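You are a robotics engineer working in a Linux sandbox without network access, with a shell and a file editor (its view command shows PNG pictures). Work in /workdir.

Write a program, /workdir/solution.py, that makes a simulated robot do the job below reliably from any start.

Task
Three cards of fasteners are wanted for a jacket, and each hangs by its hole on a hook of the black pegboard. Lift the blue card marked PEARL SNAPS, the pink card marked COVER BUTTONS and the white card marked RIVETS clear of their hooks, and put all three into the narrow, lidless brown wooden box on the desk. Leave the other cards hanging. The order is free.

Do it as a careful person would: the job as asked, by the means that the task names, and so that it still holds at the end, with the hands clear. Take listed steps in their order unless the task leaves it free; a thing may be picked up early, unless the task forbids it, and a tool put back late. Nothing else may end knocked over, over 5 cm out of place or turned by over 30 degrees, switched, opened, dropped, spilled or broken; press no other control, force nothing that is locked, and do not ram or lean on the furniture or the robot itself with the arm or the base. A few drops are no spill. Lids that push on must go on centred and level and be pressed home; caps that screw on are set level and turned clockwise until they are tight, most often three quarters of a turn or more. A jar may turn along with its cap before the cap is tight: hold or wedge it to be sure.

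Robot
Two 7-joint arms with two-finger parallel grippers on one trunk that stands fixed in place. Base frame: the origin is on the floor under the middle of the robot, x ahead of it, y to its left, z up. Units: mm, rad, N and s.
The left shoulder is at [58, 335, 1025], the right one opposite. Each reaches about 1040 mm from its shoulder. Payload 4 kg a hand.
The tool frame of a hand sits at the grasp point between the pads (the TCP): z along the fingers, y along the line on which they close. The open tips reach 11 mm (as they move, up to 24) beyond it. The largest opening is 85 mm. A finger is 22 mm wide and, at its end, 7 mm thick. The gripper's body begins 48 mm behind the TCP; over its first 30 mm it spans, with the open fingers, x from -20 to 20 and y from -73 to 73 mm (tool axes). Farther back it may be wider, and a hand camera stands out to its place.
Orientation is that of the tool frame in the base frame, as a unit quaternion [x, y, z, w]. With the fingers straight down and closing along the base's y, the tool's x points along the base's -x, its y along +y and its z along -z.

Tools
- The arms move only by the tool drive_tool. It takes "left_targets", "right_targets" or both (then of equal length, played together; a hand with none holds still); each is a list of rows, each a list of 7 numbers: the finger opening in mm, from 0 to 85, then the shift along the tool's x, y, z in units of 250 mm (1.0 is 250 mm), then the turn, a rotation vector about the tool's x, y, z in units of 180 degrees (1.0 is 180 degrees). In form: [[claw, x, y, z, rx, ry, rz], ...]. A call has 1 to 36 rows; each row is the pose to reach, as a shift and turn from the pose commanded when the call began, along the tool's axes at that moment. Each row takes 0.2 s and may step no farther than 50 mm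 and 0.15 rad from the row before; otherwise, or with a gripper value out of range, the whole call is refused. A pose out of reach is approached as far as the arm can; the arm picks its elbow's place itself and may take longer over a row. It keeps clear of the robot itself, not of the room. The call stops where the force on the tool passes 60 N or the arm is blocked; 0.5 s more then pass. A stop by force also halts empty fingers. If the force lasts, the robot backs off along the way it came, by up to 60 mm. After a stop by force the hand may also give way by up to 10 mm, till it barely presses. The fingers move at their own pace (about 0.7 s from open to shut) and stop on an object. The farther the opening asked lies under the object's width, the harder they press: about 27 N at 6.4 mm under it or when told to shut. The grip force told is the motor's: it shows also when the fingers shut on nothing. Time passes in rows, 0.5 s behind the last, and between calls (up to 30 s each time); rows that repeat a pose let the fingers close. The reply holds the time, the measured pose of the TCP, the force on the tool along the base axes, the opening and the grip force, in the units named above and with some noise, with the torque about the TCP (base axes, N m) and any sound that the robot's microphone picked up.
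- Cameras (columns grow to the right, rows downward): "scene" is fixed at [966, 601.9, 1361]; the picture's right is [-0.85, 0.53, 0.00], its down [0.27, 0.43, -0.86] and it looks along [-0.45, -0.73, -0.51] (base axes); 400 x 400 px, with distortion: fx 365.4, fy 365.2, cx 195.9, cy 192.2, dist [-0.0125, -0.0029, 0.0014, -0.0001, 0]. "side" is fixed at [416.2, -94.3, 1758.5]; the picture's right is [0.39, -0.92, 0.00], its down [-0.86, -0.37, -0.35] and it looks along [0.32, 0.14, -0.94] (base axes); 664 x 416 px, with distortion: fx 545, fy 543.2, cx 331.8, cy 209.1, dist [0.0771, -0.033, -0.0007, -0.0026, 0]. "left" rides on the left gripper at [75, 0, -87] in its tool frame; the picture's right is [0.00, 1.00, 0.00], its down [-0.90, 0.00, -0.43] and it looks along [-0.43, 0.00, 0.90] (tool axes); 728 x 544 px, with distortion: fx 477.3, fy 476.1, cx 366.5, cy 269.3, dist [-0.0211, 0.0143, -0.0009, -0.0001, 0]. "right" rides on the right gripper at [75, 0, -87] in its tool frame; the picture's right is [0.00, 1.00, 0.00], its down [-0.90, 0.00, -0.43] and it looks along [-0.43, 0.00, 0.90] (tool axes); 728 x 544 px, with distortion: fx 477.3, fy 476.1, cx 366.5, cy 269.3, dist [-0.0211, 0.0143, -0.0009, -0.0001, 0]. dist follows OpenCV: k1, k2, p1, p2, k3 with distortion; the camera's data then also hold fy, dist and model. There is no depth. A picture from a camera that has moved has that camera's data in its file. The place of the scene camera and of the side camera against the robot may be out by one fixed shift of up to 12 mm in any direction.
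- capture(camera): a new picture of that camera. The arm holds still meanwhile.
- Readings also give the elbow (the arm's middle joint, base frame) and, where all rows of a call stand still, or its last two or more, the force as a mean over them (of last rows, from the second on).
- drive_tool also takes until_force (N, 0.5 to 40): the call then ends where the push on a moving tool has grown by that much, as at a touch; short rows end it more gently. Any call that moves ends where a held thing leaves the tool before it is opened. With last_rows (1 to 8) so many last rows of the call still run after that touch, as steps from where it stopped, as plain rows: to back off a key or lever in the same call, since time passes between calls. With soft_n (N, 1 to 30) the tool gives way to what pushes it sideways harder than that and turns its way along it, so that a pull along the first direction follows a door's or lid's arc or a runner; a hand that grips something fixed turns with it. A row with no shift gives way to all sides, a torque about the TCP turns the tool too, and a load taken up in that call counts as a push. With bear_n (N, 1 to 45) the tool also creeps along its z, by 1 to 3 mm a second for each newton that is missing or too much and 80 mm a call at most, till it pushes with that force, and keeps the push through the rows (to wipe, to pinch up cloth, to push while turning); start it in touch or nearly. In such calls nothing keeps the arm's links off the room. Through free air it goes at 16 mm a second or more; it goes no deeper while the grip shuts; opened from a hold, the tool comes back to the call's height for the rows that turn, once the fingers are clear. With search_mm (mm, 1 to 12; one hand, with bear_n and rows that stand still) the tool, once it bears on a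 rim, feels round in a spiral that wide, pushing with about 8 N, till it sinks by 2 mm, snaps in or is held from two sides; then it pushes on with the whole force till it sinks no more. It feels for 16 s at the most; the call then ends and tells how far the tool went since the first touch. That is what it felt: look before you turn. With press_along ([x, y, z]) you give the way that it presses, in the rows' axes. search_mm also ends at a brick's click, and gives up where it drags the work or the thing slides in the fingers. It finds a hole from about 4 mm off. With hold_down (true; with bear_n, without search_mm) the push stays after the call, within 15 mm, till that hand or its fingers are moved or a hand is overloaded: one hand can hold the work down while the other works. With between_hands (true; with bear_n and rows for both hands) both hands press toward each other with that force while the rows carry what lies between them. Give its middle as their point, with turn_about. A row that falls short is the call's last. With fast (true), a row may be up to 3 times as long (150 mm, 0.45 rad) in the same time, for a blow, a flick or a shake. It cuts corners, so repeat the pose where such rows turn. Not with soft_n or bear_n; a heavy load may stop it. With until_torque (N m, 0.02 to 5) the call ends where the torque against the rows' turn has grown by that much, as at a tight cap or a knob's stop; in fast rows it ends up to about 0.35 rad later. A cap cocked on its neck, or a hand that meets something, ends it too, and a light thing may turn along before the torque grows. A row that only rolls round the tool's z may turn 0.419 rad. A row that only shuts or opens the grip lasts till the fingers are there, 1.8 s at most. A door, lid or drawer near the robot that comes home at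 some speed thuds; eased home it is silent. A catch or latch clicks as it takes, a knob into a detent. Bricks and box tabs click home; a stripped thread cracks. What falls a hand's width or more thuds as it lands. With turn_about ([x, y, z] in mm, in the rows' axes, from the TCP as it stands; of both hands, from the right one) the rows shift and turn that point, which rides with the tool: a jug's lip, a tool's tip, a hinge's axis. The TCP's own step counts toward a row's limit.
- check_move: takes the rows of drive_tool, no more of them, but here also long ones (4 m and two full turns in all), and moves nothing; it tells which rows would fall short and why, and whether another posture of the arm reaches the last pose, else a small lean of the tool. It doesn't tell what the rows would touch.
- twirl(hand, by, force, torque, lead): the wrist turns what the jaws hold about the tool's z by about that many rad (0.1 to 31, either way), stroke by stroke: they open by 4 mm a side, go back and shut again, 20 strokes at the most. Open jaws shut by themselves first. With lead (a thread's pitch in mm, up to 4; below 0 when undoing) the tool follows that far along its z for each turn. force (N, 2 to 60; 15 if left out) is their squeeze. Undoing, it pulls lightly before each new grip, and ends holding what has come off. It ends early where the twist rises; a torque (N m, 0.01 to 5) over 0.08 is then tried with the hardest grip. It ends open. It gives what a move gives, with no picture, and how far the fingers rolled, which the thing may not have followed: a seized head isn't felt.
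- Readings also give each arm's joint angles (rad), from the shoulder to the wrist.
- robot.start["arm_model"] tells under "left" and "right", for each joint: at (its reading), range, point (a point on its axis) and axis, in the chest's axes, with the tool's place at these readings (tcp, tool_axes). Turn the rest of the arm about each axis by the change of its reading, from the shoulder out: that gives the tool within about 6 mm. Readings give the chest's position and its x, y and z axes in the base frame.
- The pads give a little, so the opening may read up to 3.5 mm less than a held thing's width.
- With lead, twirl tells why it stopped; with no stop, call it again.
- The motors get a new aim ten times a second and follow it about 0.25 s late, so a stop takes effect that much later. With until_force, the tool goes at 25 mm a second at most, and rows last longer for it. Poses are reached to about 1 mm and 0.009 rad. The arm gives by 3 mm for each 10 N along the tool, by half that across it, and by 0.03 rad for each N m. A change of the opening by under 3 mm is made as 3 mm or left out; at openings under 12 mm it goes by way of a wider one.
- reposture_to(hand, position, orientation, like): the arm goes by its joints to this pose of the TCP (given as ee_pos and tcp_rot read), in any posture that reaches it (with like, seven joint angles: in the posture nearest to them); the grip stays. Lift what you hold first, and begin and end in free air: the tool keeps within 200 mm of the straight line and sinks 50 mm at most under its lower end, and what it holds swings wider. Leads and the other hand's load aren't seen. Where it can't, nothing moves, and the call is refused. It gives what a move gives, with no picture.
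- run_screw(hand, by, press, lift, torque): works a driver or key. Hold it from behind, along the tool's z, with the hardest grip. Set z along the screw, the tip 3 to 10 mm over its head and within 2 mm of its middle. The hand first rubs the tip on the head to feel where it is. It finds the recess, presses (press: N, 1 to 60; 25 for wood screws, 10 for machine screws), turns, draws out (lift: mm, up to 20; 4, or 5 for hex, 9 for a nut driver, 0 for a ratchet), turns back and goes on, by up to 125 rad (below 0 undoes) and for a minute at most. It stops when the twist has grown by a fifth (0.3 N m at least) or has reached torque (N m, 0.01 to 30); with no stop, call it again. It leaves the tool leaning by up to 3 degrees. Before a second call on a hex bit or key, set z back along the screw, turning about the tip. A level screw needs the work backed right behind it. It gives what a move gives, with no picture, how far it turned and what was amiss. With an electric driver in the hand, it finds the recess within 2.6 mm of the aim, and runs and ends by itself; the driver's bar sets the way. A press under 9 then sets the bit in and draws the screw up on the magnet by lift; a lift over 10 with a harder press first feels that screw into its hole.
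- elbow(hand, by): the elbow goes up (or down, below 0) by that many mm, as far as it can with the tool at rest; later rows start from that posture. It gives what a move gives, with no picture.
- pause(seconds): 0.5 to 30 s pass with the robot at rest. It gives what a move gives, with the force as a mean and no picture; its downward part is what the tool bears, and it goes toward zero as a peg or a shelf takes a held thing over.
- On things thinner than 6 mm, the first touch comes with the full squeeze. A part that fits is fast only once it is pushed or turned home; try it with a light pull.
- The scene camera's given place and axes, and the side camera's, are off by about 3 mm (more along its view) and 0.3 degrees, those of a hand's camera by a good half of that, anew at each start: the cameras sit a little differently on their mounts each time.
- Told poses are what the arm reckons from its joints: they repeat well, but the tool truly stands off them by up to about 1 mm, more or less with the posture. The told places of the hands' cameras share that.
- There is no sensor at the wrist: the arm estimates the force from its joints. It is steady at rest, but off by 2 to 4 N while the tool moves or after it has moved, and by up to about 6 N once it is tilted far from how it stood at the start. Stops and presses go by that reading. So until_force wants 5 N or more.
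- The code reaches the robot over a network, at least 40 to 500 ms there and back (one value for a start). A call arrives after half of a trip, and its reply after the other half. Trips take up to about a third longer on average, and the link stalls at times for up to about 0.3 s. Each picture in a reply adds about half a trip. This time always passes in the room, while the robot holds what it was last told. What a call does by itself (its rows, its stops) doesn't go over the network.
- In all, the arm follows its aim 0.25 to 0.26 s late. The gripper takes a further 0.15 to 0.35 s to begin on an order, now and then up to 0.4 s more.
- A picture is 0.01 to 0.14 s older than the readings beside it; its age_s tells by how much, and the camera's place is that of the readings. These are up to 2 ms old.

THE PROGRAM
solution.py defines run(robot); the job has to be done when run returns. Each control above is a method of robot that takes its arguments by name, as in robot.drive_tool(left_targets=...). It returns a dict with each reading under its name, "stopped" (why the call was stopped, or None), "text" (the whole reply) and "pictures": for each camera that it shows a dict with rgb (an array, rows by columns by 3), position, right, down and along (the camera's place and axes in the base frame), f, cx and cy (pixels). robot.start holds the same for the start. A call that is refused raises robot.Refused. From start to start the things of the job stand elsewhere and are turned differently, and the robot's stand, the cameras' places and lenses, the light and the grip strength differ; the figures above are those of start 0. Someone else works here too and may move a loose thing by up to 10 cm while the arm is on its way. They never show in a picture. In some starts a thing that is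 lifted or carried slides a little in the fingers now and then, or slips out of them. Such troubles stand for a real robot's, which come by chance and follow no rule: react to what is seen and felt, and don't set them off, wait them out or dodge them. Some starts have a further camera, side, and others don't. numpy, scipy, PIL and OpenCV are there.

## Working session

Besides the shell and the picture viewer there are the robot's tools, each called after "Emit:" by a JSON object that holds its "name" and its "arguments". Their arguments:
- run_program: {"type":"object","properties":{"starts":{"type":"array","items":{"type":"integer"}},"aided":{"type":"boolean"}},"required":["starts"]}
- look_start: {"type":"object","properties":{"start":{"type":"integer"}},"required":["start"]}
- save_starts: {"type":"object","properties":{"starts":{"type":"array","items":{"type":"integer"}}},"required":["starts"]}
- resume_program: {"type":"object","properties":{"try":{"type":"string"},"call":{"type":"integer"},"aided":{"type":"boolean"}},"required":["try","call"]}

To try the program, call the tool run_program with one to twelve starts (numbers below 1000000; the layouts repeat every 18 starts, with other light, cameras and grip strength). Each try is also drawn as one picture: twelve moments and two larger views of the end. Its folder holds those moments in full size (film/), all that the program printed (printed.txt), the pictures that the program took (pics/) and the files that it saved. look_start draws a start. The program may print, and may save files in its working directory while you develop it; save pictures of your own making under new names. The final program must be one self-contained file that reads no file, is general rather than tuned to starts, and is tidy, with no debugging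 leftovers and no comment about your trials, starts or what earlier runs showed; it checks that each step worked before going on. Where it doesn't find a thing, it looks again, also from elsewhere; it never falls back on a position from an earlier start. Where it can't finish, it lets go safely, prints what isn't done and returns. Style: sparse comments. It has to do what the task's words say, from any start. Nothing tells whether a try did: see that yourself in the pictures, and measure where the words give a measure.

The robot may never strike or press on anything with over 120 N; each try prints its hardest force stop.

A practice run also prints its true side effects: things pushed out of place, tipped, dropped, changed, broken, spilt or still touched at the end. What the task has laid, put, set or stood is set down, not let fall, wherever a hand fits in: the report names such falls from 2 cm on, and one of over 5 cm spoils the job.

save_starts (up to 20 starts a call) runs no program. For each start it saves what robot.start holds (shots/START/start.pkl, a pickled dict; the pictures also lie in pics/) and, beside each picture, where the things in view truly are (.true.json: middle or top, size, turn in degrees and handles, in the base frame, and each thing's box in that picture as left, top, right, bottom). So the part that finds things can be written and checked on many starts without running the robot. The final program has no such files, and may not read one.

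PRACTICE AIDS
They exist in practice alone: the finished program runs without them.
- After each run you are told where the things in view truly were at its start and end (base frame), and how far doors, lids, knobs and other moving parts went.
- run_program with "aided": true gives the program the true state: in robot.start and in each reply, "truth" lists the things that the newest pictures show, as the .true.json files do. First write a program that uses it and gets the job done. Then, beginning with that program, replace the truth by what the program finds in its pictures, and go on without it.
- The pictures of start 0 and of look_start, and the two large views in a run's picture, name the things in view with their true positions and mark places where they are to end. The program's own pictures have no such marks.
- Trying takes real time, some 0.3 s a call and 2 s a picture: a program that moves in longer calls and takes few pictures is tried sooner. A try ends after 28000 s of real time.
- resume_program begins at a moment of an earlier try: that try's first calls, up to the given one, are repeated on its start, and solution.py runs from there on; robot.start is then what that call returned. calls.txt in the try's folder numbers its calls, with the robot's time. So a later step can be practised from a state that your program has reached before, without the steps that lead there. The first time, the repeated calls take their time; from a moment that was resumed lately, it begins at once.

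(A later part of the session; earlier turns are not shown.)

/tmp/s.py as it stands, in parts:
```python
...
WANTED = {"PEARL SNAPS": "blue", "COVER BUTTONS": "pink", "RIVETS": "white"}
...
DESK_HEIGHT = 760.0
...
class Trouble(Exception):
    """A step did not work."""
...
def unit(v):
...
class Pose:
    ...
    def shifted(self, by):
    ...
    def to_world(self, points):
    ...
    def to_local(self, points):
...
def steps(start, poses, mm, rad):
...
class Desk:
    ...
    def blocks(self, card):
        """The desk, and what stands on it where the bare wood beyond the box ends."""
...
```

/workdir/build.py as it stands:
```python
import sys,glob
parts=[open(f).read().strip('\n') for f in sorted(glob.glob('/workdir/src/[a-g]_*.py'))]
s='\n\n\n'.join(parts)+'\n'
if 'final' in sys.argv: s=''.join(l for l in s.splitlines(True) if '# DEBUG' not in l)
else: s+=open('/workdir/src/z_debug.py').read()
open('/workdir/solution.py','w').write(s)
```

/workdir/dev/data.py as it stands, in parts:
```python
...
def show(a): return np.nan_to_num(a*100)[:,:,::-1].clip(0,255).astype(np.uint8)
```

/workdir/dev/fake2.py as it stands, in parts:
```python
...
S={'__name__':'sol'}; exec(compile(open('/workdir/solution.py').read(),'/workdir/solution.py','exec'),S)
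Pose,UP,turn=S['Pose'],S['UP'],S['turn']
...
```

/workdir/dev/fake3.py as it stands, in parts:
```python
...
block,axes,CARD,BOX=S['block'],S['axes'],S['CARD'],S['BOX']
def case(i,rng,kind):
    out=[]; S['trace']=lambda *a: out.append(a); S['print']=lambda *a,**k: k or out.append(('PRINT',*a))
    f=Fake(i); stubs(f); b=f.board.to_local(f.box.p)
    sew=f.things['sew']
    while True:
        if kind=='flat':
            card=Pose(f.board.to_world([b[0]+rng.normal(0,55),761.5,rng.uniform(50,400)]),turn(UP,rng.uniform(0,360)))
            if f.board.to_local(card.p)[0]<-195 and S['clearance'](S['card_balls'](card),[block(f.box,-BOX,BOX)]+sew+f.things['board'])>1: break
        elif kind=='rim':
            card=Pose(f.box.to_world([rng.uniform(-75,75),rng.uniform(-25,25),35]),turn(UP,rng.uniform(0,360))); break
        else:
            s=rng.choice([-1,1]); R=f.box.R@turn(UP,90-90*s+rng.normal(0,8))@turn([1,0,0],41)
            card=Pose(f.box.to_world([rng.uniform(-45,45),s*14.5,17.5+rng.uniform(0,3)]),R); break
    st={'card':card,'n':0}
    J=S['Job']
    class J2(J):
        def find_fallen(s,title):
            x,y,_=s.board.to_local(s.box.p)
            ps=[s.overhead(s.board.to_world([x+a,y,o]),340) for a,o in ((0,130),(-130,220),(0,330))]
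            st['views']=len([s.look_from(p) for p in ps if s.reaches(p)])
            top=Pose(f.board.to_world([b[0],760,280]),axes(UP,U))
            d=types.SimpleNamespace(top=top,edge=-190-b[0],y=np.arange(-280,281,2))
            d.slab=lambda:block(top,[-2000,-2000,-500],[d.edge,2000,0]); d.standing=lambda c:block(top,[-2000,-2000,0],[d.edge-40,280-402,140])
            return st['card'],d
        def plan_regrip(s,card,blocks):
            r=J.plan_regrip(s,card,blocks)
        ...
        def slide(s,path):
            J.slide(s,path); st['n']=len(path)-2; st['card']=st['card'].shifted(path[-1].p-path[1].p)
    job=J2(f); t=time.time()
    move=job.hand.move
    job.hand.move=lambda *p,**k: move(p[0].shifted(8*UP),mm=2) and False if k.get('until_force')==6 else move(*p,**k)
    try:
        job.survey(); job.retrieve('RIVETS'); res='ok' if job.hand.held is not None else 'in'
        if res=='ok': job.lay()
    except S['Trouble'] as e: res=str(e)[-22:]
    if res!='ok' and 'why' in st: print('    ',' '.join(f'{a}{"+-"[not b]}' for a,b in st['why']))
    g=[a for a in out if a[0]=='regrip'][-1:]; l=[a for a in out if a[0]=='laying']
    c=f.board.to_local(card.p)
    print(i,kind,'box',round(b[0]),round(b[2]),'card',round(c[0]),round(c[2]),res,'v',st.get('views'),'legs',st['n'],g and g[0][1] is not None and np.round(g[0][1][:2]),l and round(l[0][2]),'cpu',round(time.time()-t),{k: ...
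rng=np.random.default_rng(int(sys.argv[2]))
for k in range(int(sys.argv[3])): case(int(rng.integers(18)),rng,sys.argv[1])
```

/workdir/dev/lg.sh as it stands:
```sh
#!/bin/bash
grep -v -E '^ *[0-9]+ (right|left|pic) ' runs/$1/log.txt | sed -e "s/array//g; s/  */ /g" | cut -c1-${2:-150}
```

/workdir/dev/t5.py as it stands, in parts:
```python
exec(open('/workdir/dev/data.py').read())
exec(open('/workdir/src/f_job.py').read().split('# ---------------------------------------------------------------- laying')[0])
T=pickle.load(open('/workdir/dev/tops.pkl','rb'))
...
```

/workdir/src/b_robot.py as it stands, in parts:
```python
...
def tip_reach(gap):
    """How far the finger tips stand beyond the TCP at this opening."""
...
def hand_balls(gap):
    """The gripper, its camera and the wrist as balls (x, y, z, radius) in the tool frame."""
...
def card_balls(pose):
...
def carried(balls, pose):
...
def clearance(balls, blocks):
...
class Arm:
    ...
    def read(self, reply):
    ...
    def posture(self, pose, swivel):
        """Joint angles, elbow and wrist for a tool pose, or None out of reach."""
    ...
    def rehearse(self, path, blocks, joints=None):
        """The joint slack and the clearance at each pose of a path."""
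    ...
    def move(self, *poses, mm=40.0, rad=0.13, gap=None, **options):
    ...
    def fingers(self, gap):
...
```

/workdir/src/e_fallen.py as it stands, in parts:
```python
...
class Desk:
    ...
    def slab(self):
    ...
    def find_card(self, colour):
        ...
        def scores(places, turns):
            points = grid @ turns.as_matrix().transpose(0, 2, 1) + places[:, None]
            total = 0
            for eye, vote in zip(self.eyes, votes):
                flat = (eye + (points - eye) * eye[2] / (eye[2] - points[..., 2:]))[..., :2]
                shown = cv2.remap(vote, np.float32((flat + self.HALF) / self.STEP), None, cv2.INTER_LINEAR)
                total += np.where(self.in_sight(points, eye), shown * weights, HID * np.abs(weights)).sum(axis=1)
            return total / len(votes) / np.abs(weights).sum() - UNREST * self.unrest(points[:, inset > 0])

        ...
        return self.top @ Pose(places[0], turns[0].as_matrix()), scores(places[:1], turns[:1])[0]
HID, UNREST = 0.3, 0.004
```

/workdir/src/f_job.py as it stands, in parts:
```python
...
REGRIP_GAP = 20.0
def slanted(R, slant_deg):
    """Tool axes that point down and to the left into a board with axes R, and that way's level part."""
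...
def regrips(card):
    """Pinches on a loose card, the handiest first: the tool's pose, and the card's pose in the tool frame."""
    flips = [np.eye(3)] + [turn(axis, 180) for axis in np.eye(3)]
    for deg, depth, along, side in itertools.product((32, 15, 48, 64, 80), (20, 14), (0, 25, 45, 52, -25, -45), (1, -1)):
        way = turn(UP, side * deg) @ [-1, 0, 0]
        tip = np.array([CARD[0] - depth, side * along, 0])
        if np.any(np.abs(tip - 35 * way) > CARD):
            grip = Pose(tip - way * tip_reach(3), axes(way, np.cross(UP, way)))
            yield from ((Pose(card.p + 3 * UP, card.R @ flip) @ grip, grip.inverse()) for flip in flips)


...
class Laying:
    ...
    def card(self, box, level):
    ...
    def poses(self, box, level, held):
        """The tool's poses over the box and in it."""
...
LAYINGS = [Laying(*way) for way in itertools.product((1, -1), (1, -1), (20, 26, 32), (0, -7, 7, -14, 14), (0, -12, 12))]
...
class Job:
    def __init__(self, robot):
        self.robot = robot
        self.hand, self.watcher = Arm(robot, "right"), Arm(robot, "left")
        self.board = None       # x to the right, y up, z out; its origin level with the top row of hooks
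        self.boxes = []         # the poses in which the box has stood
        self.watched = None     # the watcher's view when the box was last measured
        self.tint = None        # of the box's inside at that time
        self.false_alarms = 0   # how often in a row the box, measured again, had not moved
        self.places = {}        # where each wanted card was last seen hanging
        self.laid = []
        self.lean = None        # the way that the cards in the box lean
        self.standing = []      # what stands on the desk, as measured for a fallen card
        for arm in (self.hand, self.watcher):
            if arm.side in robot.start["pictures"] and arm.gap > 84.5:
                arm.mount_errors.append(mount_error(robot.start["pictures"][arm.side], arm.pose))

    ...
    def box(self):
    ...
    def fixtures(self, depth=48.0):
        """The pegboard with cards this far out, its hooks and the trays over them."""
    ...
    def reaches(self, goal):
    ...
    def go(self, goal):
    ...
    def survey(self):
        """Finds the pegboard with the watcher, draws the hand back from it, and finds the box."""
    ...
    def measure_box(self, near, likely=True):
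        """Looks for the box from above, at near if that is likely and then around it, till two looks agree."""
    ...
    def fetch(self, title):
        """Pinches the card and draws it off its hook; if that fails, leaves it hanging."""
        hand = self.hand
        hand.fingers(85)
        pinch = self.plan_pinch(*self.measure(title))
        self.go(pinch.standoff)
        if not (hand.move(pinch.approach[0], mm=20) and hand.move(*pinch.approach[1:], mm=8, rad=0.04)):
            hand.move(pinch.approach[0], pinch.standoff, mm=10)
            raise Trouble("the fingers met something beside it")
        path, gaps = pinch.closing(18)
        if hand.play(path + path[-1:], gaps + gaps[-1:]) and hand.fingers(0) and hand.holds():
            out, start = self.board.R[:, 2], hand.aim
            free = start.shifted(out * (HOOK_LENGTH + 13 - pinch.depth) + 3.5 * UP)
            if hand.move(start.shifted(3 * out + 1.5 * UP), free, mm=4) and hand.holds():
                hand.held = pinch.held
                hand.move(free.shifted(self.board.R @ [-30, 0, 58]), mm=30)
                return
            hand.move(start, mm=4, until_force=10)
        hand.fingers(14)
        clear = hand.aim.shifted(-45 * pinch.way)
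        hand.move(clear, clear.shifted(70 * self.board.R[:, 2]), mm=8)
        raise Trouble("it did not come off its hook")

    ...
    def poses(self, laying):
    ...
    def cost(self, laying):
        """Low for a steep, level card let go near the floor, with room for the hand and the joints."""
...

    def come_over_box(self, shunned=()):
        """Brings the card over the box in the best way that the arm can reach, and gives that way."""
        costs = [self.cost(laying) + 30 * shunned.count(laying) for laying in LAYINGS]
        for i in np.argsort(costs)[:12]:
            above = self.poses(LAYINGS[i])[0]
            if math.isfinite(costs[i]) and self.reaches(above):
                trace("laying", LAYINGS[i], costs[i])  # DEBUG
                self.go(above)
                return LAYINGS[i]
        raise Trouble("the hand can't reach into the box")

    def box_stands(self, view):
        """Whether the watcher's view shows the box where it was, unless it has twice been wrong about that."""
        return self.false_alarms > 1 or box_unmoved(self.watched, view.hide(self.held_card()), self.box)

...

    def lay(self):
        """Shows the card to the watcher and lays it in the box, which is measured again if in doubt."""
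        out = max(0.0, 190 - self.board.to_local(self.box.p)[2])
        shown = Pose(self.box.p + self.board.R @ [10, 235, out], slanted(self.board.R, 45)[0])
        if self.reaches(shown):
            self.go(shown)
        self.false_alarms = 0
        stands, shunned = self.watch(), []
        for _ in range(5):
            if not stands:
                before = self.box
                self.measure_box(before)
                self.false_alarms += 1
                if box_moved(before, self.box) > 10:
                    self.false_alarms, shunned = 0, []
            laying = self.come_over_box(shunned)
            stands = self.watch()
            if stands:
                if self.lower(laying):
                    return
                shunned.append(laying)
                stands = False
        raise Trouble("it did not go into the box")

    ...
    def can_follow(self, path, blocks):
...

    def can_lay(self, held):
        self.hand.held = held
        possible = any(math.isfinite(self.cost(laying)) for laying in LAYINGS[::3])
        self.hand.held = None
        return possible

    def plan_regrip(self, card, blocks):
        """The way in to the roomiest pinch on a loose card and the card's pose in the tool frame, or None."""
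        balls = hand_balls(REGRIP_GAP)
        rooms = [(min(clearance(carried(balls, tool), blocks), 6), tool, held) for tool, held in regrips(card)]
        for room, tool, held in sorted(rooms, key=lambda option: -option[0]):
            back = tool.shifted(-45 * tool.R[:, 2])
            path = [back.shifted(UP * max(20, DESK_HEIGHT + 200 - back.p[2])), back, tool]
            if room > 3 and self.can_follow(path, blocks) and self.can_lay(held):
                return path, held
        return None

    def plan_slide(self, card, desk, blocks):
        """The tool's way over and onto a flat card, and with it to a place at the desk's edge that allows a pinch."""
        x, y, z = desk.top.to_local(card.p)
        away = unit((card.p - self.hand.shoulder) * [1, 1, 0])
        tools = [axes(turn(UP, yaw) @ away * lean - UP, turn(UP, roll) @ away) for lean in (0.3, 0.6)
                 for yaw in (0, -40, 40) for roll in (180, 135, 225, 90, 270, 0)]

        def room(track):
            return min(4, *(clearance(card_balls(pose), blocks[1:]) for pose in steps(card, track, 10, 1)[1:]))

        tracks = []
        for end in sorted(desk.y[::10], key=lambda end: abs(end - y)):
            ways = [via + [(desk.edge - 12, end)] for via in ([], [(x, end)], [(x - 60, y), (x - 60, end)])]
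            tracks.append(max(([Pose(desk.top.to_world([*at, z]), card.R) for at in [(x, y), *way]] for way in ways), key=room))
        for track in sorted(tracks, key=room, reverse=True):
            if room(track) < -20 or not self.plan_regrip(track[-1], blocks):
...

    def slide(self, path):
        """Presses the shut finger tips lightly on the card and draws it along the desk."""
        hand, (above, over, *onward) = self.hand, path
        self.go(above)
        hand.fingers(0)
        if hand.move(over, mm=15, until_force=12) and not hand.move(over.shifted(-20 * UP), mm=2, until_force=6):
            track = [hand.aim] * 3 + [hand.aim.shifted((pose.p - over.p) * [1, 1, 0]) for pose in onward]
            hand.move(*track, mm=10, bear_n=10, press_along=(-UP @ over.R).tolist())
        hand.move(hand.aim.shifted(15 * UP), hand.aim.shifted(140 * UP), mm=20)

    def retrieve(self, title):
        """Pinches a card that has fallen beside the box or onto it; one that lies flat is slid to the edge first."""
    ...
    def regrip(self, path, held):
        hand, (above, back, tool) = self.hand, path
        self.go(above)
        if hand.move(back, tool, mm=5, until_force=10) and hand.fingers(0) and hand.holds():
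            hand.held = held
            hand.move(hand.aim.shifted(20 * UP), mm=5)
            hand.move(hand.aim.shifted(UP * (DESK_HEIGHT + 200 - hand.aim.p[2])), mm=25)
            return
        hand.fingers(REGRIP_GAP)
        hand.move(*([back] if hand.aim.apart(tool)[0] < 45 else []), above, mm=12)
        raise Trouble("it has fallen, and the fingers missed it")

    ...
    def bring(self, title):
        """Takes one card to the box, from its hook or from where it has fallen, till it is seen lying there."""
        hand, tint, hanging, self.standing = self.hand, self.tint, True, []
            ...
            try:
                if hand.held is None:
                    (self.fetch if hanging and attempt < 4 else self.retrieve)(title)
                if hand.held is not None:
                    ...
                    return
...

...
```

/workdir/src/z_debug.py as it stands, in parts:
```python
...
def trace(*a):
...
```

```bash
cd /workdir && python3 - <<'E'
import re
s=open('src/f_job.py').read()
a=s.index('    def come_over_box(self, shunned=()):'); b=s.index('    def box_stands(self, view):')
s=s[:a]+'''    def best_laying(self, shunned=()):
        """The best way to lay the held card that the arm can reach, or None."""
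        costs = np.array([self.cost(laying) + 30 * shunned.count(laying) for laying in LAYINGS])
        best = [LAYINGS[i] for i in np.argsort(costs)[:12] if math.isfinite(costs[i])]
        return next((laying for laying in best if self.reaches(self.poses(laying)[0])), None)

    def come_over_box(self, shunned=()):
        laying = self.best_laying(shunned)
        if laying is None:
            raise Trouble("the hand can't reach into the box")
        trace("laying", laying, self.cost(laying))  # DEBUG
        self.go(self.poses(laying)[0])
        return laying

'''+s[b:]
a=s.index('    def can_lay(self, held):'); b=s.index('    def slide(self, path):')
s=s[:a]+'''    def can_lay(self, held):
        self.hand.held = held
        laying = self.best_laying()
        self.hand.held = None
        return laying is not None

    def plan_regrip(self, card, blocks):
        """The way in to the roomiest pinch on a loose card and the card's pose in the tool frame, or None."""
        balls = hand_balls(REGRIP_GAP)
        rooms = [(min(clearance(carried(balls, tool), blocks), 6), tool, held) for tool, held in regrips(card)]
        for room, tool, held in sorted(rooms, key=lambda option: -option[0]):
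            back = tool.shifted(-45 * tool.R[:, 2])
            path = [back.shifted(UP * max(20, DESK_HEIGHT + 200 - back.p[2])), back, tool]
            if room > 3 and self.can_follow(path, blocks) and self.can_lay(held):
                return path, held
        return None

    def plan_slide(self, card, desk, blocks):
        """The tool's way over and onto a flat card, and with it to a place at the desk's edge that allows a pinch."""
        away = unit((card.p - self.hand.shoulder) * [1, 1, 0])
        tools = [Pose(desk.top.R @ [-12, aside, 14], axes(turn(UP, yaw) @ away * lean - UP, turn(UP, roll) @ away))
                 for aside in (0, 20, -20) for lean in (0.45, 0.6, 0.8) for yaw in (0, -25) for roll in (135, 90, 270)]
        for track in desk.tracks(card, blocks)[:12]:
            paths = ([Pose(pose.p + tool.p - tool.R[:, 2] * tip_reach(0), tool.R) for pose in track] for tool in tools)
            paths = ([path[0].shifted(130 * UP), *path] for path in paths)
            path = next((path for path in paths if self.can_follow(path, blocks)), None)
            trace("slide", path is not None, [self.board.to_local(pose.p)[::2] for pose in track])  # DEBUG
            if path and self.plan_regrip(track[-1], blocks):
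                return path
        raise Trouble("it has fallen where it can't be slid to the desk's edge")

'''+s[b:]
s=s.replace('''    for deg, depth, along, side in itertools.product((32, 15, 48, 64, 80), (20, 14), (0, 25, 45, 52, -25, -45), (1, -1)):
''','''    options = itertools.product((32, 15, 48, 64, 80), (20, 14), (0, 25, 45, 52, -25, -45), (1, -1))
    for deg, depth, along, side in options:
''')
open('src/f_job.py','w').write(s)
s=open('src/e_fallen.py').read()
s=s.replace('HID, UNREST = 0.3, 0.004','').replace('HID * np','0.3 * np').replace('UNREST * self','0.004 * self').rstrip('\n')+'''

    def tracks(self, card, blocks):
        """Ways along which a flat card may slide to the edge, the freest first; blocks begin with the slab."""
        x, y, z = self.top.to_local(card.p)

        def room(track):
            return min(4, *(clearance(card_balls(pose), blocks[1:]) for pose in steps(card, track, 10, 1)[1:]))

        tracks = []
        for end in sorted(self.y[::10], key=lambda end: abs(end - y)):
            ways = [[(x, y), *via, (self.edge - 12, end)] for via in ([], [(x, end)], [(x - 60, y), (x - 60, end)])]
            tracks.append(max(([Pose(self.top.to_world([*at, z]), card.R) for at in way] for way in ways), key=room))
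        return [track for track in sorted(tracks, key=room, reverse=True) if room(track) > -20]
'''
open('src/e_fallen.py','w').write(s)
s=open('dev/fake3.py').read()
s=s.replace("            return st['card'],d\n","            d.tracks=lambda c,b:S['Desk'].tracks(d,c,b)\n            return st['card'],d\n")
s=s.replace("card=Pose(f.board.to_world([b[0]+rng.normal(0,55)","card=Pose(f.board.to_world([b[0]-10+rng.normal(0,45)")
s=s.replace("if res!='ok' and 'why' in st: print('    ',' '.join(f'{a}{\"+-\"[not b]}' for a,b in st['why']))","if res!='ok' and 'why' in st: print('    ',' '.join(f'{a}{\"+-\"[not b]}' for a,b in st['why']),'|',*[f'{round(a[2][-1][1])}:{len(a[2])}{\"+-\"[not a[1]]}' for a in out if a[0]=='slide'])")
open('dev/fake3.py','w').write(s)
E
python3 build.py && cd dev && (timeout 560 python3 fake3.py flat 1 14 > f1.txt 2>&1 & timeout 560 python3 fake3.py flat 2 14 > f2.txt 2>&1 & wait); cut -c1-200 f1.txt f2.txt
```

```text
8 flat box -264 276 card -237 100 ok v 3 legs 1 [ 47. -39.] 32 cpu 8 {'sew': 55, 'mach': 91, 'slack': 0.25}
9 flat box -271 284 card -272 124 ok v 3 legs 1 [ 38. -65.] 56 cpu 8 {'sew': 29, 'mach': 104, 'slack': 0.27}
     269- | 267:2- 287:2- 247:2- 307:2- 227:2- 327:2- 207:2- 347:2- 187:2- 167:2- 147:2- 127:2-
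5 flat box -264 217 card -370 269 lid to the desk's edge v 3 legs 0 False [] cpu 5 {'sew': 135, 'mach': 60, 'slack': 0.2}
     95- | 567:3- 547:3- 527:3- 507:3- 487:3- 467:3- 447:3- 427:3- 407:3- 387:3- 367:3- 347:3-
1 flat box -267 166 card -399 95 lid to the desk's edge v 3 legs 0 False [] cpu 5 {'sew': 130, 'mach': 91, 'slack': 0.23}
2 flat box -282 151 card -285 327 ok v 3 legs 1 [44. 13.] 53 cpu 7 {'sew': 3, 'mach': 104, 'slack': 0.16}
10 flat box -269 91 card -197 306 ok v 3 legs 0 [44. 38.] 76 cpu 4 {'sew': 85, 'mach': 87, 'slack': 0.1}
     62- |
4 flat box -314 187 card -393 62 lid to the desk's edge v 3 legs 0 False [] cpu 3 {'sew': 120, 'mach': 91, 'slack': 0.24}
     79- | 567:3- 547:3- 527:3- 507:3- 487:3- 467:3- 447:3- 427:3- 407:3- 387:3- 367:3- 347:3-
5 flat box -264 217 card -298 79 lid to the desk's edge v 3 legs 0 False [] cpu 4 {'sew': 135, 'mach': 60, 'slack': 0.2}
0 flat box -326 271 card -196 90 ok v 3 legs 0 [41. 31.] 36 cpu 5 {'sew': 30, 'mach': 81, 'slack': 0.13}
     70- | 567:3- 547:3- 527:3- 507:3- 487:3- 467:3- 447:3- 427:3- 407:3- 387:3- 367:3- 347:3-
11 flat box -270 204 card -302 70 lid to the desk's edge v 3 legs 0 False [] cpu 4 {'sew': 129, 'mach': 91, 'slack': 0.26}
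17 flat box -286 151 card -355 323 ok v 3 legs 1 [ 28. -67.] 127 cpu 7 {'sew': 7, 'mach': 51, 'slack': 0.19}
10 flat box -269 91 card -252 230 ok v 3 legs 1 [ 34. -63.] 101 cpu 7 {'sew': 65, 'mach': 87, 'slack': 0.18}
     63- |
3 flat box -274 243 card -246 63 lid to the desk's edge v 3 legs 0 False [] cpu 2 {'sew': 125, 'mach': 104, 'slack': 0.24}
     89- | 567:2- 547:2- 527:2- 507:2- 487:2- 467:3- 447:3- 427:3- 407:3- 387:3- 367:3- 347:3-
3 flat box -274 243 card -282 89 lid to the desk's edge v 3 legs 0 False [] cpu 4 {'sew': 125, 'mach': 104, 'slack': 0.24}
15 flat box -298 180 card -294 321 ok v 3 legs 1 [ 34. -63.] 60 cpu 8 {'sew': 9, 'mach': 91, 'slack': 0.2}
     87- |
4 flat box -314 187 card -402 87 lid to the desk's edge v 3 legs 0 False [] cpu 3 {'sew': 120, 'mach': 91, 'slack': 0.24}
8 flat box -264 276 card -215 85 ok v 3 legs 0 [ 44. -32.] 33 cpu 4 {'sew': 70, 'mach': 91, 'slack': 0.25}
15 flat box -298 180 card -202 318 ok v 3 legs 0 [38. 38.] 47 cpu 3 {'sew': 76, 'mach': 91, 'slack': 0.18}
6 flat box -250 192 card -244 353 ok v 3 legs 1 [28. 74.] 103 cpu 16 {'sew': 18, 'mach': 91, 'slack': 0.12}
3 flat box -274 243 card -218 65 ok v 3 legs 0 [ 38. -58.] 86 cpu 3 {'sew': 24, 'mach': 104, 'slack': 0.23}
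     80- |
11 flat box -270 204 card -343 80 lid to the desk's edge v 3 legs 0 False [] cpu 2 {'sew': 129, 'mach': 91, 'slack': 0.26}
     269- 260+ 260+ | 267:2+
10 flat box -269 91 card -301 269 n't reach into the box v 3 legs 1 [ 22. -76.] [] cpu 12 {'sew': 29, 'mach': 87, 'slack': 0.21}
     276- | 287:2- 267:2- 307:2- 247:2- 327:2- 227:2- 347:2- 207:2- 187:2- 167:2- 147:2- 127:2-
5 flat box -264 217 card -376 276 lid to the desk's edge v 3 legs 0 False [] cpu 4 {'sew': 135, 'mach': 60, 'slack': 0.2}
16 flat box -283 190 card -314 343 ok v 3 legs 1 [ 38. -58.] 52 cpu 6 {'sew': 8, 'mach': 91, 'slack': 0.21}
8 flat box -264 276 card -206 128 ok v 3 legs 0 [ 41. -51.] 34 cpu 4 {'sew': 123, 'mach': 91, 'slack': 0.25}
15 flat box -298 180 card -317 289 ok v 3 legs 1 [ 22. -76.] 108 cpu 7 {'sew': 22, 'mach': 91, 'slack': 0.2}
14 flat box -269 237 card -223 55 ok v 3 legs 0 [ 41. -58.] 34 cpu 4 {'sew': 126, 'mach': 104, 'slack': 0.24}
15 flat box -298 180 card -364 311 ok v 3 legs 1 [ 38. -32.] 37 cpu 7 {'sew': 18, 'mach': 82, 'slack': 0.19}
```

```bash
cd /workdir && python3 - <<'E'
s=open('src/e_fallen.py').read()
a=s.index('    def tracks(self, card, blocks):')
s=s[:a]+'''    def tracks(self, card, blocks):
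        """Ways along which a flat card may slide to the edge, the freest and shortest first."""
        x, y, z = self.top.to_local(card.p)
        enough = min(4, clearance(card_balls(card), blocks) - 1)

        def room(track):
            return min(enough, *(clearance(card_balls(pose), blocks) for pose in steps(card, track, 10, 1)))

        tracks = []
        for end in y + np.array(sorted(range(-160, 161, 20), key=abs)):
            ways = [[(x, y), *via, (self.edge - 12, end)] for via in ([], [(x, end)], [(x - 60, y), (x - 60, end)])]
            tracks.append(max(([Pose(self.top.to_world([*at, z]), card.R) for at in way] for way in ways), key=room))
        return [track for track in sorted(tracks, key=room, reverse=True) if room(track) > -20]
'''
open('src/e_fallen.py','w').write(s)
s=open('src/f_job.py').read()
s=s.replace("        for track in desk.tracks(card, blocks)[:12]:\n","        for track in desk.tracks(card, [block(self.box, -BOX, BOX)] + self.fixtures(0.0) + self.standing):\n")
open('src/f_job.py','w').write(s)
s=open('dev/fake3.py').read()
s=s.replace("for k in range(int(sys.argv[3])): case(int(rng.integers(18)),rng,sys.argv[1])","for k in range(int(sys.argv[3])): case(int(rng.integers(18)),rng,sys.argv[1],len(sys.argv)>4 and k!=int(sys.argv[4]))")
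s=s.replace("def case(i,rng,kind):","def case(i,rng,kind,skip=False):").replace("    st={'card':card,'n':0}","    if skip: return\n    st={'card':card,'n':0}")
s=s.replace("    except S['Trouble'] as e: res=str(e)[-22:]","""    except S['Trouble'] as e:
        res=str(e)[-22:]
        if 'into the box' in res:
            cs=[(job.cost(l),l) for l in S['LAYINGS']]; cs=[c for c in cs if math.isfinite(c[0])]
            print('   layings',len(cs),'joints',job.hand.joints,[ (round(c),job.hand.posture(job.poses(l)[0],.25)[0].round(1).tolist(),np.round(list(job.hand.rehearse([job.poses(l)[0]],job.ways(job.hand.aim)[0]))[0],2).tolist()) for c,l in cs[:3]], job.hand.limits.T)""")
open('dev/fake3.py','w').write(s)
E
python3 build.py && cd dev && (timeout 560 python3 fake3.py flat 1 14 > f1.txt 2>&1 & timeout 560 python3 fake3.py flat 2 14 > f2.txt 2>&1 & wait); grep -hv " ok " f1.txt f2.txt | cut -c1-400; grep -c " ok " f1.txt f2.txt
```

```text
     269- | 275:2- 295:2- 255:2- 315:2- 235:2- 335:2- 215:2- 195:2- 175:2- 155:2- 135:2- 115:2- 355:2- 375:2- 395:2- 415:2- 435:2-
5 flat box -264 217 card -370 269 lid to the desk's edge v 3 legs 0 False [] cpu 5 {'sew': 135, 'mach': 60, 'slack': 0.2}
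     95- | 101:2- 121:2- 81:2- 141:2- 161:2- 181:2- 201:2- 221:2- 241:2- 261:2- 61:2-
1 flat box -267 166 card -399 95 lid to the desk's edge v 3 legs 0 False [] cpu 3 {'sew': 130, 'mach': 91, 'slack': 0.23}
     62- | 68:2- 88:2- 108:2- 128:2- 148:2- 168:2- 188:2- 208:2- 228:2- 48:2-
4 flat box -314 187 card -393 62 lid to the desk's edge v 3 legs 0 False [] cpu 3 {'sew': 120, 'mach': 91, 'slack': 0.24}
     79- | 65:4- 85:2- 105:2- 125:2- 145:2- 165:2- 185:2- 205:2- 225:2- 245:2- 45:2-
5 flat box -264 217 card -298 79 lid to the desk's edge v 3 legs 0 False [] cpu 3 {'sew': 135, 'mach': 60, 'slack': 0.2}
     70- | 56:2- 76:2- 96:2- 116:2- 136:2- 156:2- 176:2- 196:2- 216:2- 236:2- 36:2-
11 flat box -270 204 card -302 70 lid to the desk's edge v 3 legs 0 False [] cpu 3 {'sew': 129, 'mach': 91, 'slack': 0.26}
     87- | 93:2- 113:2- 133:2- 153:2- 173:2- 193:2- 213:2- 233:2- 253:2- 73:2-
4 flat box -314 187 card -402 87 lid to the desk's edge v 3 legs 0 False [] cpu 3 {'sew': 120, 'mach': 91, 'slack': 0.24}
     80- | 87:2- 107:2- 67:2- 127:2- 147:2- 167:2- 187:2- 207:2- 227:2- 247:2-
11 flat box -270 204 card -343 80 lid to the desk's edge v 3 legs 0 False [] cpu 3 {'sew': 129, 'mach': 91, 'slack': 0.26}
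   layings 3 joints [ 0.3  0.6 -0.4  1.7  1.7  0.7  1.2] [(128, [-0.2, 0.8, -0.4, 2.0, -2.6, 0.7, 0.6], [0.43, 28.84]), (129, [-0.2, 0.8, -0.4, 2.0, -2.6, 0.8, 0.6], [0.44, 28.84]), (133, [-0.2, 0.8, -0.4, 2.0, -2.6, 0.7, 0.6], [0.41, 28.84])] [[-3.1 -2.2 -3.1  0.  -3.1 -2.  -3.1]
 [ 3.1  2.2  3.1  2.5  3.1  2.   3.1]]
     269- 269+ 269+ | 276:2+
10 flat box -269 91 card -301 269 n't reach into the box v 3 legs 1 [ 22. -76.] [] cpu 13 {'sew': 29, 'mach': 87, 'slack': 0.21}
     276- | 282:2- 302:2- 262:2- 322:2- 242:2- 342:2- 222:2- 202:2- 182:2- 162:2- 142:2- 122:2- 362:2- 382:2- 402:2- 422:2- 442:2-
5 flat box -264 217 card -376 276 lid to the desk's edge v 3 legs 0 False [] cpu 5 {'sew': 135, 'mach': 60, 'slack': 0.2}
f1.txt:9
f2.txt:10
```

```bash
cd /workdir && python3 - <<'E'
s=open('src/f_job.py').read()
old=s[s.index('    def lay(self):'):s.index('        self.false_alarms = 0\n        stands')]
new='''    def show(self):
        """Holds the card high over the box, with its face to the watcher."""
        out = max(0.0, 190 - self.board.to_local(self.box.p)[2])
        shown = Pose(self.box.p + self.board.R @ [10, 235, out], slanted(self.board.R, 45)[0])
        if self.reaches(shown):
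            self.go(shown)

    def lay(self):
        """Lays the held card in the box, which is measured again if in doubt."""
'''
s=s.replace(old,new)
old=s[s.index("                if hand.held is None:\n                    (self.fetch"):s.index("                hand.fingers(85)\n                self.measure_box(self.box)")]
new='''                if hand.held is None and hanging and attempt < 4:
                    self.fetch(title)
                    hanging = False
                    self.show()
                elif hand.held is None:
                    self.retrieve(title)
                if hand.held is not None:
                    self.lay()
'''
s=s.replace(old,new)
old=s[s.index("        tools = [Pose(desk.top.R @ [-12"):s.index("        for track in desk.tracks")]
new='''        options = itertools.product((0, -25, 25), (0.45, 0.6, 0.8, 1.1), (0, -20, -40), (135, 90, 270, 180))
        tools = [Pose(desk.top.R @ [-12, aside, 14], axes(turn(UP, yaw) @ away * lean - UP, turn(UP, roll) @ away))
                 for aside, lean, yaw, roll in options]
'''
s=s.replace(old,new)
open('src/f_job.py','w').write(s)
E
python3 build.py && cd dev && (timeout 560 python3 fake3.py flat 1 14 > f1.txt 2>&1 & timeout 560 python3 fake3.py flat 2 14 > f2.txt 2>&1 & wait); grep -hv " ok " f1.txt f2.txt | cut -c1-200; grep -c " ok " f1.txt f2.txt;  python3 fake2.py q 7 10
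```

```text
     269- | 275:2- 295:2- 255:2- 315:2- 235:2- 335:2- 215:2- 195:2- 175:2- 155:2- 135:2- 115:2- 355:2- 375:2- 395:2- 415:2- 435:2-
5 flat box -264 217 card -370 269 lid to the desk's edge v 3 legs 0 False [] cpu 10 {'sew': 135, 'mach': 60, 'slack': 0.2}
     95- | 101:2- 121:2- 81:2- 141:2- 161:2- 181:2- 201:2- 221:2- 241:2- 261:2- 61:2-
1 flat box -267 166 card -399 95 lid to the desk's edge v 3 legs 0 False [] cpu 5 {'sew': 130, 'mach': 91, 'slack': 0.23}
     62- | 68:2- 88:2- 108:2- 128:2- 148:2- 168:2- 188:2- 208:2- 228:2- 48:2-
4 flat box -314 187 card -393 62 lid to the desk's edge v 3 legs 0 False [] cpu 4 {'sew': 120, 'mach': 91, 'slack': 0.24}
     79- | 65:4- 85:2- 105:2- 125:2- 145:2- 165:2- 185:2- 205:2- 225:2- 245:2- 45:2-
5 flat box -264 217 card -298 79 lid to the desk's edge v 3 legs 0 False [] cpu 6 {'sew': 135, 'mach': 60, 'slack': 0.2}
     70- | 56:2- 76:2- 96:2- 116:2- 136:2- 156:2- 176:2- 196:2- 216:2- 236:2- 36:2-
11 flat box -270 204 card -302 70 lid to the desk's edge v 3 legs 0 False [] cpu 5 {'sew': 129, 'mach': 91, 'slack': 0.26}
     87- | 93:2- 113:2- 133:2- 153:2- 173:2- 193:2- 213:2- 233:2- 253:2- 73:2-
4 flat box -314 187 card -402 87 lid to the desk's edge v 3 legs 0 False [] cpu 4 {'sew': 120, 'mach': 91, 'slack': 0.24}
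     80- | 87:2- 107:2- 67:2- 127:2- 147:2- 167:2- 187:2- 207:2- 227:2- 247:2-
11 flat box -270 204 card -343 80 lid to the desk's edge v 3 legs 0 False [] cpu 5 {'sew': 129, 'mach': 91, 'slack': 0.26}
   layings 3 joints [ 0.9  1.  -0.3  2.1  1.9  1.7 -1.4] [(132, [-0.2, 0.8, -0.4, 2.0, -2.6, 0.7, 0.6], [0.43, 28.84]), (134, [-0.2, 0.8, -0.4, 2.0, -2.6, 0.8, 0.6], [0.44, 28.84]), (137, [-0.2, 0.8, 
 [ 3.1  2.2  3.1  2.5  3.1  2.   3.1]]
     269- 269+ 269+ | 276:2+
10 flat box -269 91 card -301 269 n't reach into the box v 3 legs 1 [ 22. -76.] [] cpu 12 {'sew': 29, 'mach': 87, 'slack': 0.21}
     276- | 282:2- 302:2- 262:2- 322:2- 242:2- 342:2- 222:2- 202:2- 182:2- 162:2- 142:2- 122:2- 362:2- 382:2- 402:2- 422:2- 442:2-
5 flat box -264 217 card -376 276 lid to the desk's edge v 3 legs 0 False [] cpu 10 {'sew': 135, 'mach': 60, 'slack': 0.2}
f1.txt:9
f2.txt:10
7  166 s 24 84 cpu 7 {'elb': 44, 'sew': 100, 'mach': 88, 'board': 8, 'tray': 9, 'nb': 7, 'slack': 0.08} [52, 46, 40] [(1, 1, 26, -7, 0, 58)] ['All three cards are in the box.']
10  142 s 24 76 cpu 6 {'elb': 70, 'sew': 122, 'mach': 87, 'board': 8, 'tray': 9, 'nb': 7, 'slack': 0.14} [52, 46, 40] [(-1, 1, 32, 7, 0, 102)] ['All three cards are in the box.']
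```

```bash
cd /workdir && python3 - <<'E'
s=open('src/f_job.py').read()
s=s.replace("(0, -25, 25), (0.45, 0.6, 0.8, 1.1), (0, -20, -40), (135, 90, 270, 180))","(0, -25, 25), (0.45, 0.6, 0.8), (0, -25), (135, 90, 270))")
s=s.replace('''        hand, (above, back, tool) = self.hand, path
        self.go(above)
''','''        hand, start, (above, back, tool) = self.hand, self.hand.aim, path
        self.go(above)
''')
s=s.replace('''            hand.move(hand.aim.shifted(UP * (DESK_HEIGHT + 200 - hand.aim.p[2])), mm=25)
            return
''','''            hand.move(hand.aim.shifted(UP * (DESK_HEIGHT + 200 - hand.aim.p[2])), mm=25)
            if self.best_laying() is None:
                self.go(start)
            return
''')
open('src/f_job.py','w').write(s)
E
python3 build.py && cd dev && python3 fake3.py flat 2 14 7 | cut -c1-200
```

```text
10 flat box -269 91 card -301 269 ok v 3 legs 1 [ 22. -76.] 133 cpu 12 {'sew': 29, 'mach': 87, 'slack': 0.16}
```

Emit:
{"name": "run_program", "arguments": {"starts": [1000], "aided": true}}

```text
start 1000: the program ran to its end; ended at 199 s after 105 calls; force stops 0; side effects: none; picture: runs/027_start1000/film.png
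truly, at the start (base frame, mm): notions card middle [642.0, -360.0, 1011.0], turned -135.0 degrees; carved oak box middle [788.0, -125.0, 793.0], turned 45.0 degrees; notions card middle [736.0, -255.0, 1011.0], turned -135.0 degrees; notions card middle [829.0, -150.0, 1012.0], turned -135.0 degrees; notions card middle [345.0, -657.0, 1011.0], turned -135.0 degrees; notions card middle [439.0, -552.0, 1011.0], turned -135.0 degrees; notions card middle [340.0, -651.0, 851.0], turned -135.0 degrees; sewing machine handwheel middle [594.0, 282.0, 950.0], turned to 0.0 degrees (shut 0.0, open 360.0); notions card middle [433.0, -546.0, 852.0], turned -135.0 degrees; sewing box lid middle [481.0, 255.0, 872.0], turned to -0.0 degrees (shut 0.0, open 100.0); paint bottle middle [517.0, -467.0, 1189.0], turned -124.0 degrees; notions card middle [532.0, -447.0, 1012.0], turned -135.0 degrees; paint bottle middle [549.0, -436.0, 1195.0], turned -131.0 degrees; sunflower sewing box middle [481.0, 255.0, 810.0], turned 135.0 degrees; paint bottle middle [581.0, -404.0, 1187.0], turned -125.0 degrees; notions card middle [543.0, -459.0, 851.0], turned -135.0 degrees
truly, at the end (base frame, mm): notions card middle [790.0, -123.0, 785.0], turned 135.0 degrees; carved oak box middle [788.0, -125.0, 793.0], turned 45.0 degrees; notions card middle [787.0, -127.0, 789.0], turned 135.0 degrees; notions card middle [788.0, -125.0, 792.0], turned 135.0 degrees; paint bottle middle [736.0, -248.0, 1183.0], turned -139.0 degrees; paint bottle middle [768.0, -216.0, 1183.0], turned -122.0 degrees; paint bottle middle [704.0, -280.0, 1186.0], turned -143.0 degrees; paint bottle middle [800.0, -185.0, 1183.0], turned -154.0 degrees; paint bottle middle [672.0, -312.0, 1186.0],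 turned -131.0 degrees; paint bottle middle [641.0, -344.0, 1179.0], turned -118.0 degrees; sewing machine handwheel middle [594.0, 282.0, 950.0], turned to 0.0 degrees (shut 0.0, open 360.0); notions card middle [939.0, -63.0, 1011.0], turned -135.0 degrees; paint bottle middle [581.0, -404.0, 1187.0], turned -125.0 degrees; notions card middle [532.0, -447.0, 1012.0], turned -135.0 degrees; sewing box lid middle [481.0, 255.0, 872.0], turned to -0.0 degrees (shut 0.0, open 100.0); paint bottle middle [549.0, -436.0, 1195.0], turned -131.0 degrees
truly, parts that move: sewing machine handwheel turns from 0 (shut) to 360 (open) degrees: 0 at the start, 0 to 0 on the way, 0 at the end; sewing box lid turns from 0 (shut) to 100 (open) degrees: -0 at the start, -0 to -0 on the way, -0 at the end; sewing machine stitch dial turns from 0 (shut) to 120 (open) degrees: 0 at the start, 0 to 0 on the way, 0 at the end; sewing machine power switch slides from 0 (shut) to 20 (open) mm: 0 at the start, 0 to 0 on the way, 0 at the end
All three cards are in the box.
```

```bash
cd /workdir && dev/lg.sh 027_start1000 170 | head -70; grep -n -i -E "left the tool|thud" runs/027_start1000/log.txt | cut -c1-200
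```

```text
 5 survey 7 [None, 'RIVETS', 'COVER BUTTONS', 'PEARL SNAPS'] [ 862.51 -177.39 1060.62] [-0.71 0.7 0. ]
 6 box guess [ 788.54 -121.72 793.5 ] 0.64
 8 box True [ 785.57 -120.04 793.5 ] 0.75 ('err', ([ 1.79, 5.23, -0.33]))
 10 face PEARL SNAPS 3 ['COVER BUTTONS', 'PEARL SNAPS', None]
 11 card [ 639.76 -358.94 1010.43] [ 0. -1.49 0. ] [-0.2 0. 29. ] [-0.71 0.7 0. ] ('err', ([ 0.83, -0.57, 2.34]))
 11 pinch 52 [-10.15 -10.18 -8.86 -9.09 -6.34 -2.28 2.16 5.5 5.5 5.5 ]
 12 elbow right 0.15 (np.float64(1.4294370500205054), np.float64(0.0049186535528335665))
 12 held [-30.48 0. 30.33] [-0. 0. -2.29] ('true', ([-30.98, 0.48, 28.5 ]))
 12 unmoved? 0.95 0.95
 13 laying Laying(way=-1, side=1, lean_deg=26, tilt_deg=7, along=0) 88.73
 13 held None None ('true', ([-30.76, -0.17, 27.87]))
 13 unmoved? 0.95 0.95
 13 unmoved? 0.93 0.95
 14 box True [ 789.23 -123.03 793.5 ] 0.74 ('err', ([ 2.26, 0.53, -0.33]))
 14 unmoved? 0.96 0.86
 14 inside PEARL SNAPS [1.58 0.58] [0.96 1.16]
 15 face COVER BUTTONS 2 ['RIVETS', 'COVER BUTTONS']
 15 card [ 734.83 -255.41 1010.82] [ 0. -1.64 0. ] [ 0.38 0. 35.5 ] [-0.71 0.71 0. ] ('err', ([ 1.11, -0.18, 0.55]))
 15 pinch 46 [-1.21 0.43 2.41 4.59 5.5 5.5 5.5 5.5 5.5 5.5 ]
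 16 held [-26.98 -0. 28.33] [0. 0. 5.16] ('true', ([-27.47, 0.39, 26.22]))
 16 unmoved? 0.96 0.96
 17 laying Laying(way=-1, side=1, lean_deg=26, tilt_deg=0, along=0) 88.48
 17 held [-24.48 0. 29.33] [-0. -0. 2.29] ('true', ([-26.07, -0.27, 27.02]))
 17 unmoved? 0.96 0.96
 17 unmoved? 0.9 0.96
 18 box True [ 788.91 -122.92 793.5 ] 0.77 ('err', ([2.11, 0.82, 0.15]))
 18 unmoved? 0.94 0.89
 18 inside COVER BUTTONS [0.96 1.16] [1.39 0.98]
 19 face RIVETS 2 [None, 'RIVETS']
 20 card [ 827.8 -150.21 1011.04] [ 0. -0.35 0. ] [ 0.16 0. 45. ] [-0.71 0.71 0. ] ('err', ([ 1. , -0.96, 0.7 ]))
 20 pinch 40 [4.99 5.5 5.5 5.5 5.5 5.5 5.5 5.5 5.5 5.5 ]
 20 held [-29.98 0. 26.83] [ 0. -0. 2.86] ('true', ([-30.24, 0.76, 24.42]))
 20 unmoved? 0.96 0.95
 21 laying Laying(way=-1, side=1, lean_deg=26, tilt_deg=7, along=0) 94.87
 21 held None None ('true', ([-29.05, 0.67, 24.14]))
 21 unmoved? 0.95 0.95
 21 unmoved? 0.93 0.97
 22 box True [ 786.28 -119.63 793.5 ] 0.76 ('err', ([ 2.59, 5.02, -0.26]))
 22 unmoved? 0.96 0.94
 22 inside RIVETS [1.39 0.98] [1.1 0.92]
```

```bash
cd /workdir && sed -n 28,40p runs/021_start1000/calls.txt | cut -c1-200; ls runs/022_start1000 runs/022_start1000/pics; head -c 600 runs/022_start1000/printed.txt; head -5 runs/022_start1000/calls.txt | cut -c1-200
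```

```text
28 57.2 s drive_tool
29 58.6 s elbow
30 60.3 s drive_tool
31 60.5 s capture
32 63.5 s drive_tool
33 65.4 s drive_tool
34 67.9 s drive_tool
35 70.2 s drive_tool
36 70.5 s capture
37 70.8 s capture
38 72.7 s drive_tool
39 75.0 s drive_tool
40 77.2 s drive_tool
runs/022_start1000:
calls.txt
film
film.png
pics
printed.txt
solution.py

runs/022_start1000/pics:
045_left.json
045_left.png
046_right.json
046_right.png
047_scene.json
047_scene.png
048_side.json
048_side.png
t: 63.5
left_ee_pos: [571.4, 303.8, 1198.0]
left_tcp_rot: [0.666, -0.406, 0.532, 0.328]
left_ft_force: [-1.0, -0.4, 2.0]
left_ft_torque: [-0.03, 0.3, 0.21]
left_finger_gap: 85.2
left_finger_force: 0.1
left_joint angles: [-0.735, 0.424, -0.225, 1.635, -1.265, 1.48, 2.035]
left_elbow: [184.0, 448.9, 1408.9]
right_ee_pos: [631.0, 35.3, 1060.4]
right_tcp_rot: [0.334, 0.841, 0.158, 0.395]
right_ft_force: [1.1, -2.0, -1.9]
right_ft_torque: [-0.26, 0.08, 0.01]
right_finger_gap: 0.0
right_finger_force: 17.0
right_joint angles: [0.599, 0.552, -0.372, 1.475, 1.213, 0.881, 0.812]
right_elbow: [243.9, -211 1.2 s drive_tool
2 3.2 s drive_tool
3 5.1 s drive_tool
4 7.1 s drive_tool
5 7.3 s capture
```

```bash
cd /workdir && cat runs/022_start1000/solution.py | head -20; tail -c 400 runs/022_start1000/printed.txt; ls shots | tr '\n' ' '
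```

```text
def run(robot):
    print(robot.start["text"])
    print(robot.start.get("stopped"))
    print(list(robot.start.keys()))
    r = robot.pause(seconds=1)
    print(r["text"])
    robot.capture(camera="left")
    robot.capture(camera="right")
    robot.capture(camera="scene")
    robot.capture(camera="side")
p_rot: [0.335, 0.841, 0.158, 0.395]
right_ft_force: [0.9, -2.7, -2.6]
right_mean force: [0.9, -2.71, -2.54]
right_ft_torque: [-0.22, 0.06, 0.17]
right_finger_gap: 0.0
right_finger_force: 16.8
right_joint angles: [0.599, 0.552, -0.372, 1.475, 1.211, 0.881, 0.813]
right_elbow: [243.9, -211.0, 1384.1]
chest position: [0.1, -0.1, 1024.9]
chest axes: [[1.0, 0.0, 0.0], [0.0, 1.0, 0.0], [0.0, 0.0, 1.0]]
0 1 10 11 12 13 14 15 16 17 18 19 2 20 22 25 26 27 28 3 300 301 302 303 304 305 306 307 308 309 31 310 311 312 313 314 315 316 317 318 319 320 321 322 323 324 325 326 327 328 329 330 331 332 333 334 335 336 337 338 339 35 4 5 511 6 7 8 9 
```

```bash
cd /workdir && grep -n "^\[" runs/022_start1000/printed.txt | cut -c1-700; cat > dev/hack3.py <<'E'


# dev only: goes on from the moment when the first card has fallen
def run(robot):
    job = Job(robot)
    job.hand.fingers(85)
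    job.survey()
    fetch = job.fetch
    job.fetch = lambda title: None if title == "PEARL SNAPS" else fetch(title)
    job.show = lambda: job.hand.held is None or Job.show(job)
    try:
        for title in WANTED:
            job.bring(title)
    except (Trouble, robot.Refused) as error:
        print(f"Stopped: {error}")
    print(job.laid)
E
```

```text
24:['stopped', 'text', 't', 'left_ee_pos', 'left_tcp_rot', 'left_ft_force', 'left_ft_torque', 'left_finger_gap', 'left_finger_force', 'left_joint angles', 'left_elbow', 'right_ee_pos', 'right_tcp_rot', 'right_ft_force', 'right_ft_torque', 'right_finger_gap', 'right_finger_force', 'right_joint angles', 'right_elbow', "right joints allow a turn about the tool's z of", 'chest position', 'chest axes', 'heard', 'stopped in row 6 (right hand)', 'pictures', 'arm_model']
```

```bash
cd /workdir && python3 build.py && cat dev/hack3.py >> solution.py
```

```text
(no output)
```

Emit:
{"name": "resume_program", "arguments": {"try": "021_start1000", "call": 33, "aided": true}}

```text
start 1000: the program ran to its end; ended at 445 s after 216 calls; force stops 0; side effects: none; picture: runs/028_start1000/film.png
truly, at the start (base frame, mm): notions card middle [642.0, -360.0, 1011.0], turned -135.0 degrees; carved oak box middle [788.0, -125.0, 793.0], turned 45.0 degrees; notions card middle [736.0, -255.0, 1011.0], turned -135.0 degrees; notions card middle [829.0, -150.0, 1012.0], turned -135.0 degrees; notions card middle [345.0, -657.0, 1011.0], turned -135.0 degrees; notions card middle [439.0, -552.0, 1011.0], turned -135.0 degrees; notions card middle [340.0, -651.0, 851.0], turned -135.0 degrees; sewing machine handwheel middle [594.0, 282.0, 950.0], turned to 0.0 degrees (shut 0.0, open 360.0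); notions card middle [433.0, -546.0, 852.0], turned -135.0 degrees; sewing box lid middle [481.0, 255.0, 872.0], turned to -0.0 degrees (shut 0.0, open 100.0); paint bottle middle [517.0, -467.0, 1189.0], turned -124.0 degrees; notions card middle [532.0, -447.0, 1012.0], turned -135.0 degrees; paint bottle middle [549.0, -436.0, 1195.0], turned -131.0 degrees; sunflower sewing box middle [481.0, 255.0, 810.0], turned 135.0 degrees; paint bottle middle [581.0, -404.0, 1187.0], turned -125.0 degrees; notions card middle [543.0, -459.0, 851.0], turned -135.0 degrees
truly, at the end (base frame, mm): notions card middle [647.0, -80.0, 761.0], turned 33.0 degrees; carved oak box middle [789.0, -125.0, 793.0], turned 45.0 degrees; notions card middle [736.0, -255.0, 1011.0], turned -135.0 degrees; notions card middle [790.0, -124.0, 785.0], turned 135.0 degrees; paint bottle middle [736.0, -248.0, 1183.0], turned -139.0 degrees; paint bottle middle [768.0, -216.0, 1183.0], turned -122.0 degrees; paint bottle middle [704.0, -280.0, 1186.0], turned -143.0 degrees; paint bottle middle [800.0, -185.0, 1183.0], turned -154.0 degrees; paint bottle middle [672.0, -312.0, 1186.0], turned -131.0 degrees; paint bottle middle [641.0, -344.0, 1179.0], turned -118.0 degrees; sewing machine handwheel middle [594.0, 282.0, 950.0], turned to 0.0 degrees (shut 0.0, open 360.0); notions card middle [939.0, -63.0, 1011.0], turned -135.0 degrees; paint bottle middle [581.0, -404.0, 1187.0], turned -125.0 degrees; notions card middle [532.0, -447.0, 1012.0], turned -135.0 degrees; sewing box lid middle [481.0, 255.0, 872.0], turned to -0.0 degrees (shut 0.0, open 100.0); paint bottle middle [549.0, -436.0, 1195.0], turned -131.0 degrees
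truly, parts that move: sewing machine handwheel turns from 0 (shut) to 360 (open) degrees: 0 at the start, 0 to 0 on the way, 0 at the end; sewing box lid turns from 0 (shut) to 100 (open) degrees: -0 at the start, -0 to -0 on the way, -0 at the end; sewing machine stitch dial turns from 0 (shut) to 120 (open) degrees: 0 at the start, 0 to 0 on the way, 0 at the end; sewing machine power switch slides from 0 (shut) to 20 (open) mm: 0 at the start, 0 to 0 on the way, 0 at the end; open carton back flap turns from 90 (shut) to -40 (open) degrees: -0 at the start, -0 to -0 on the way, -0 at the end
PEARL SNAPS: the hand did not get where it should
COVER BUTTONS: it is not seen in the box or on the desk
['RIVETS']
```

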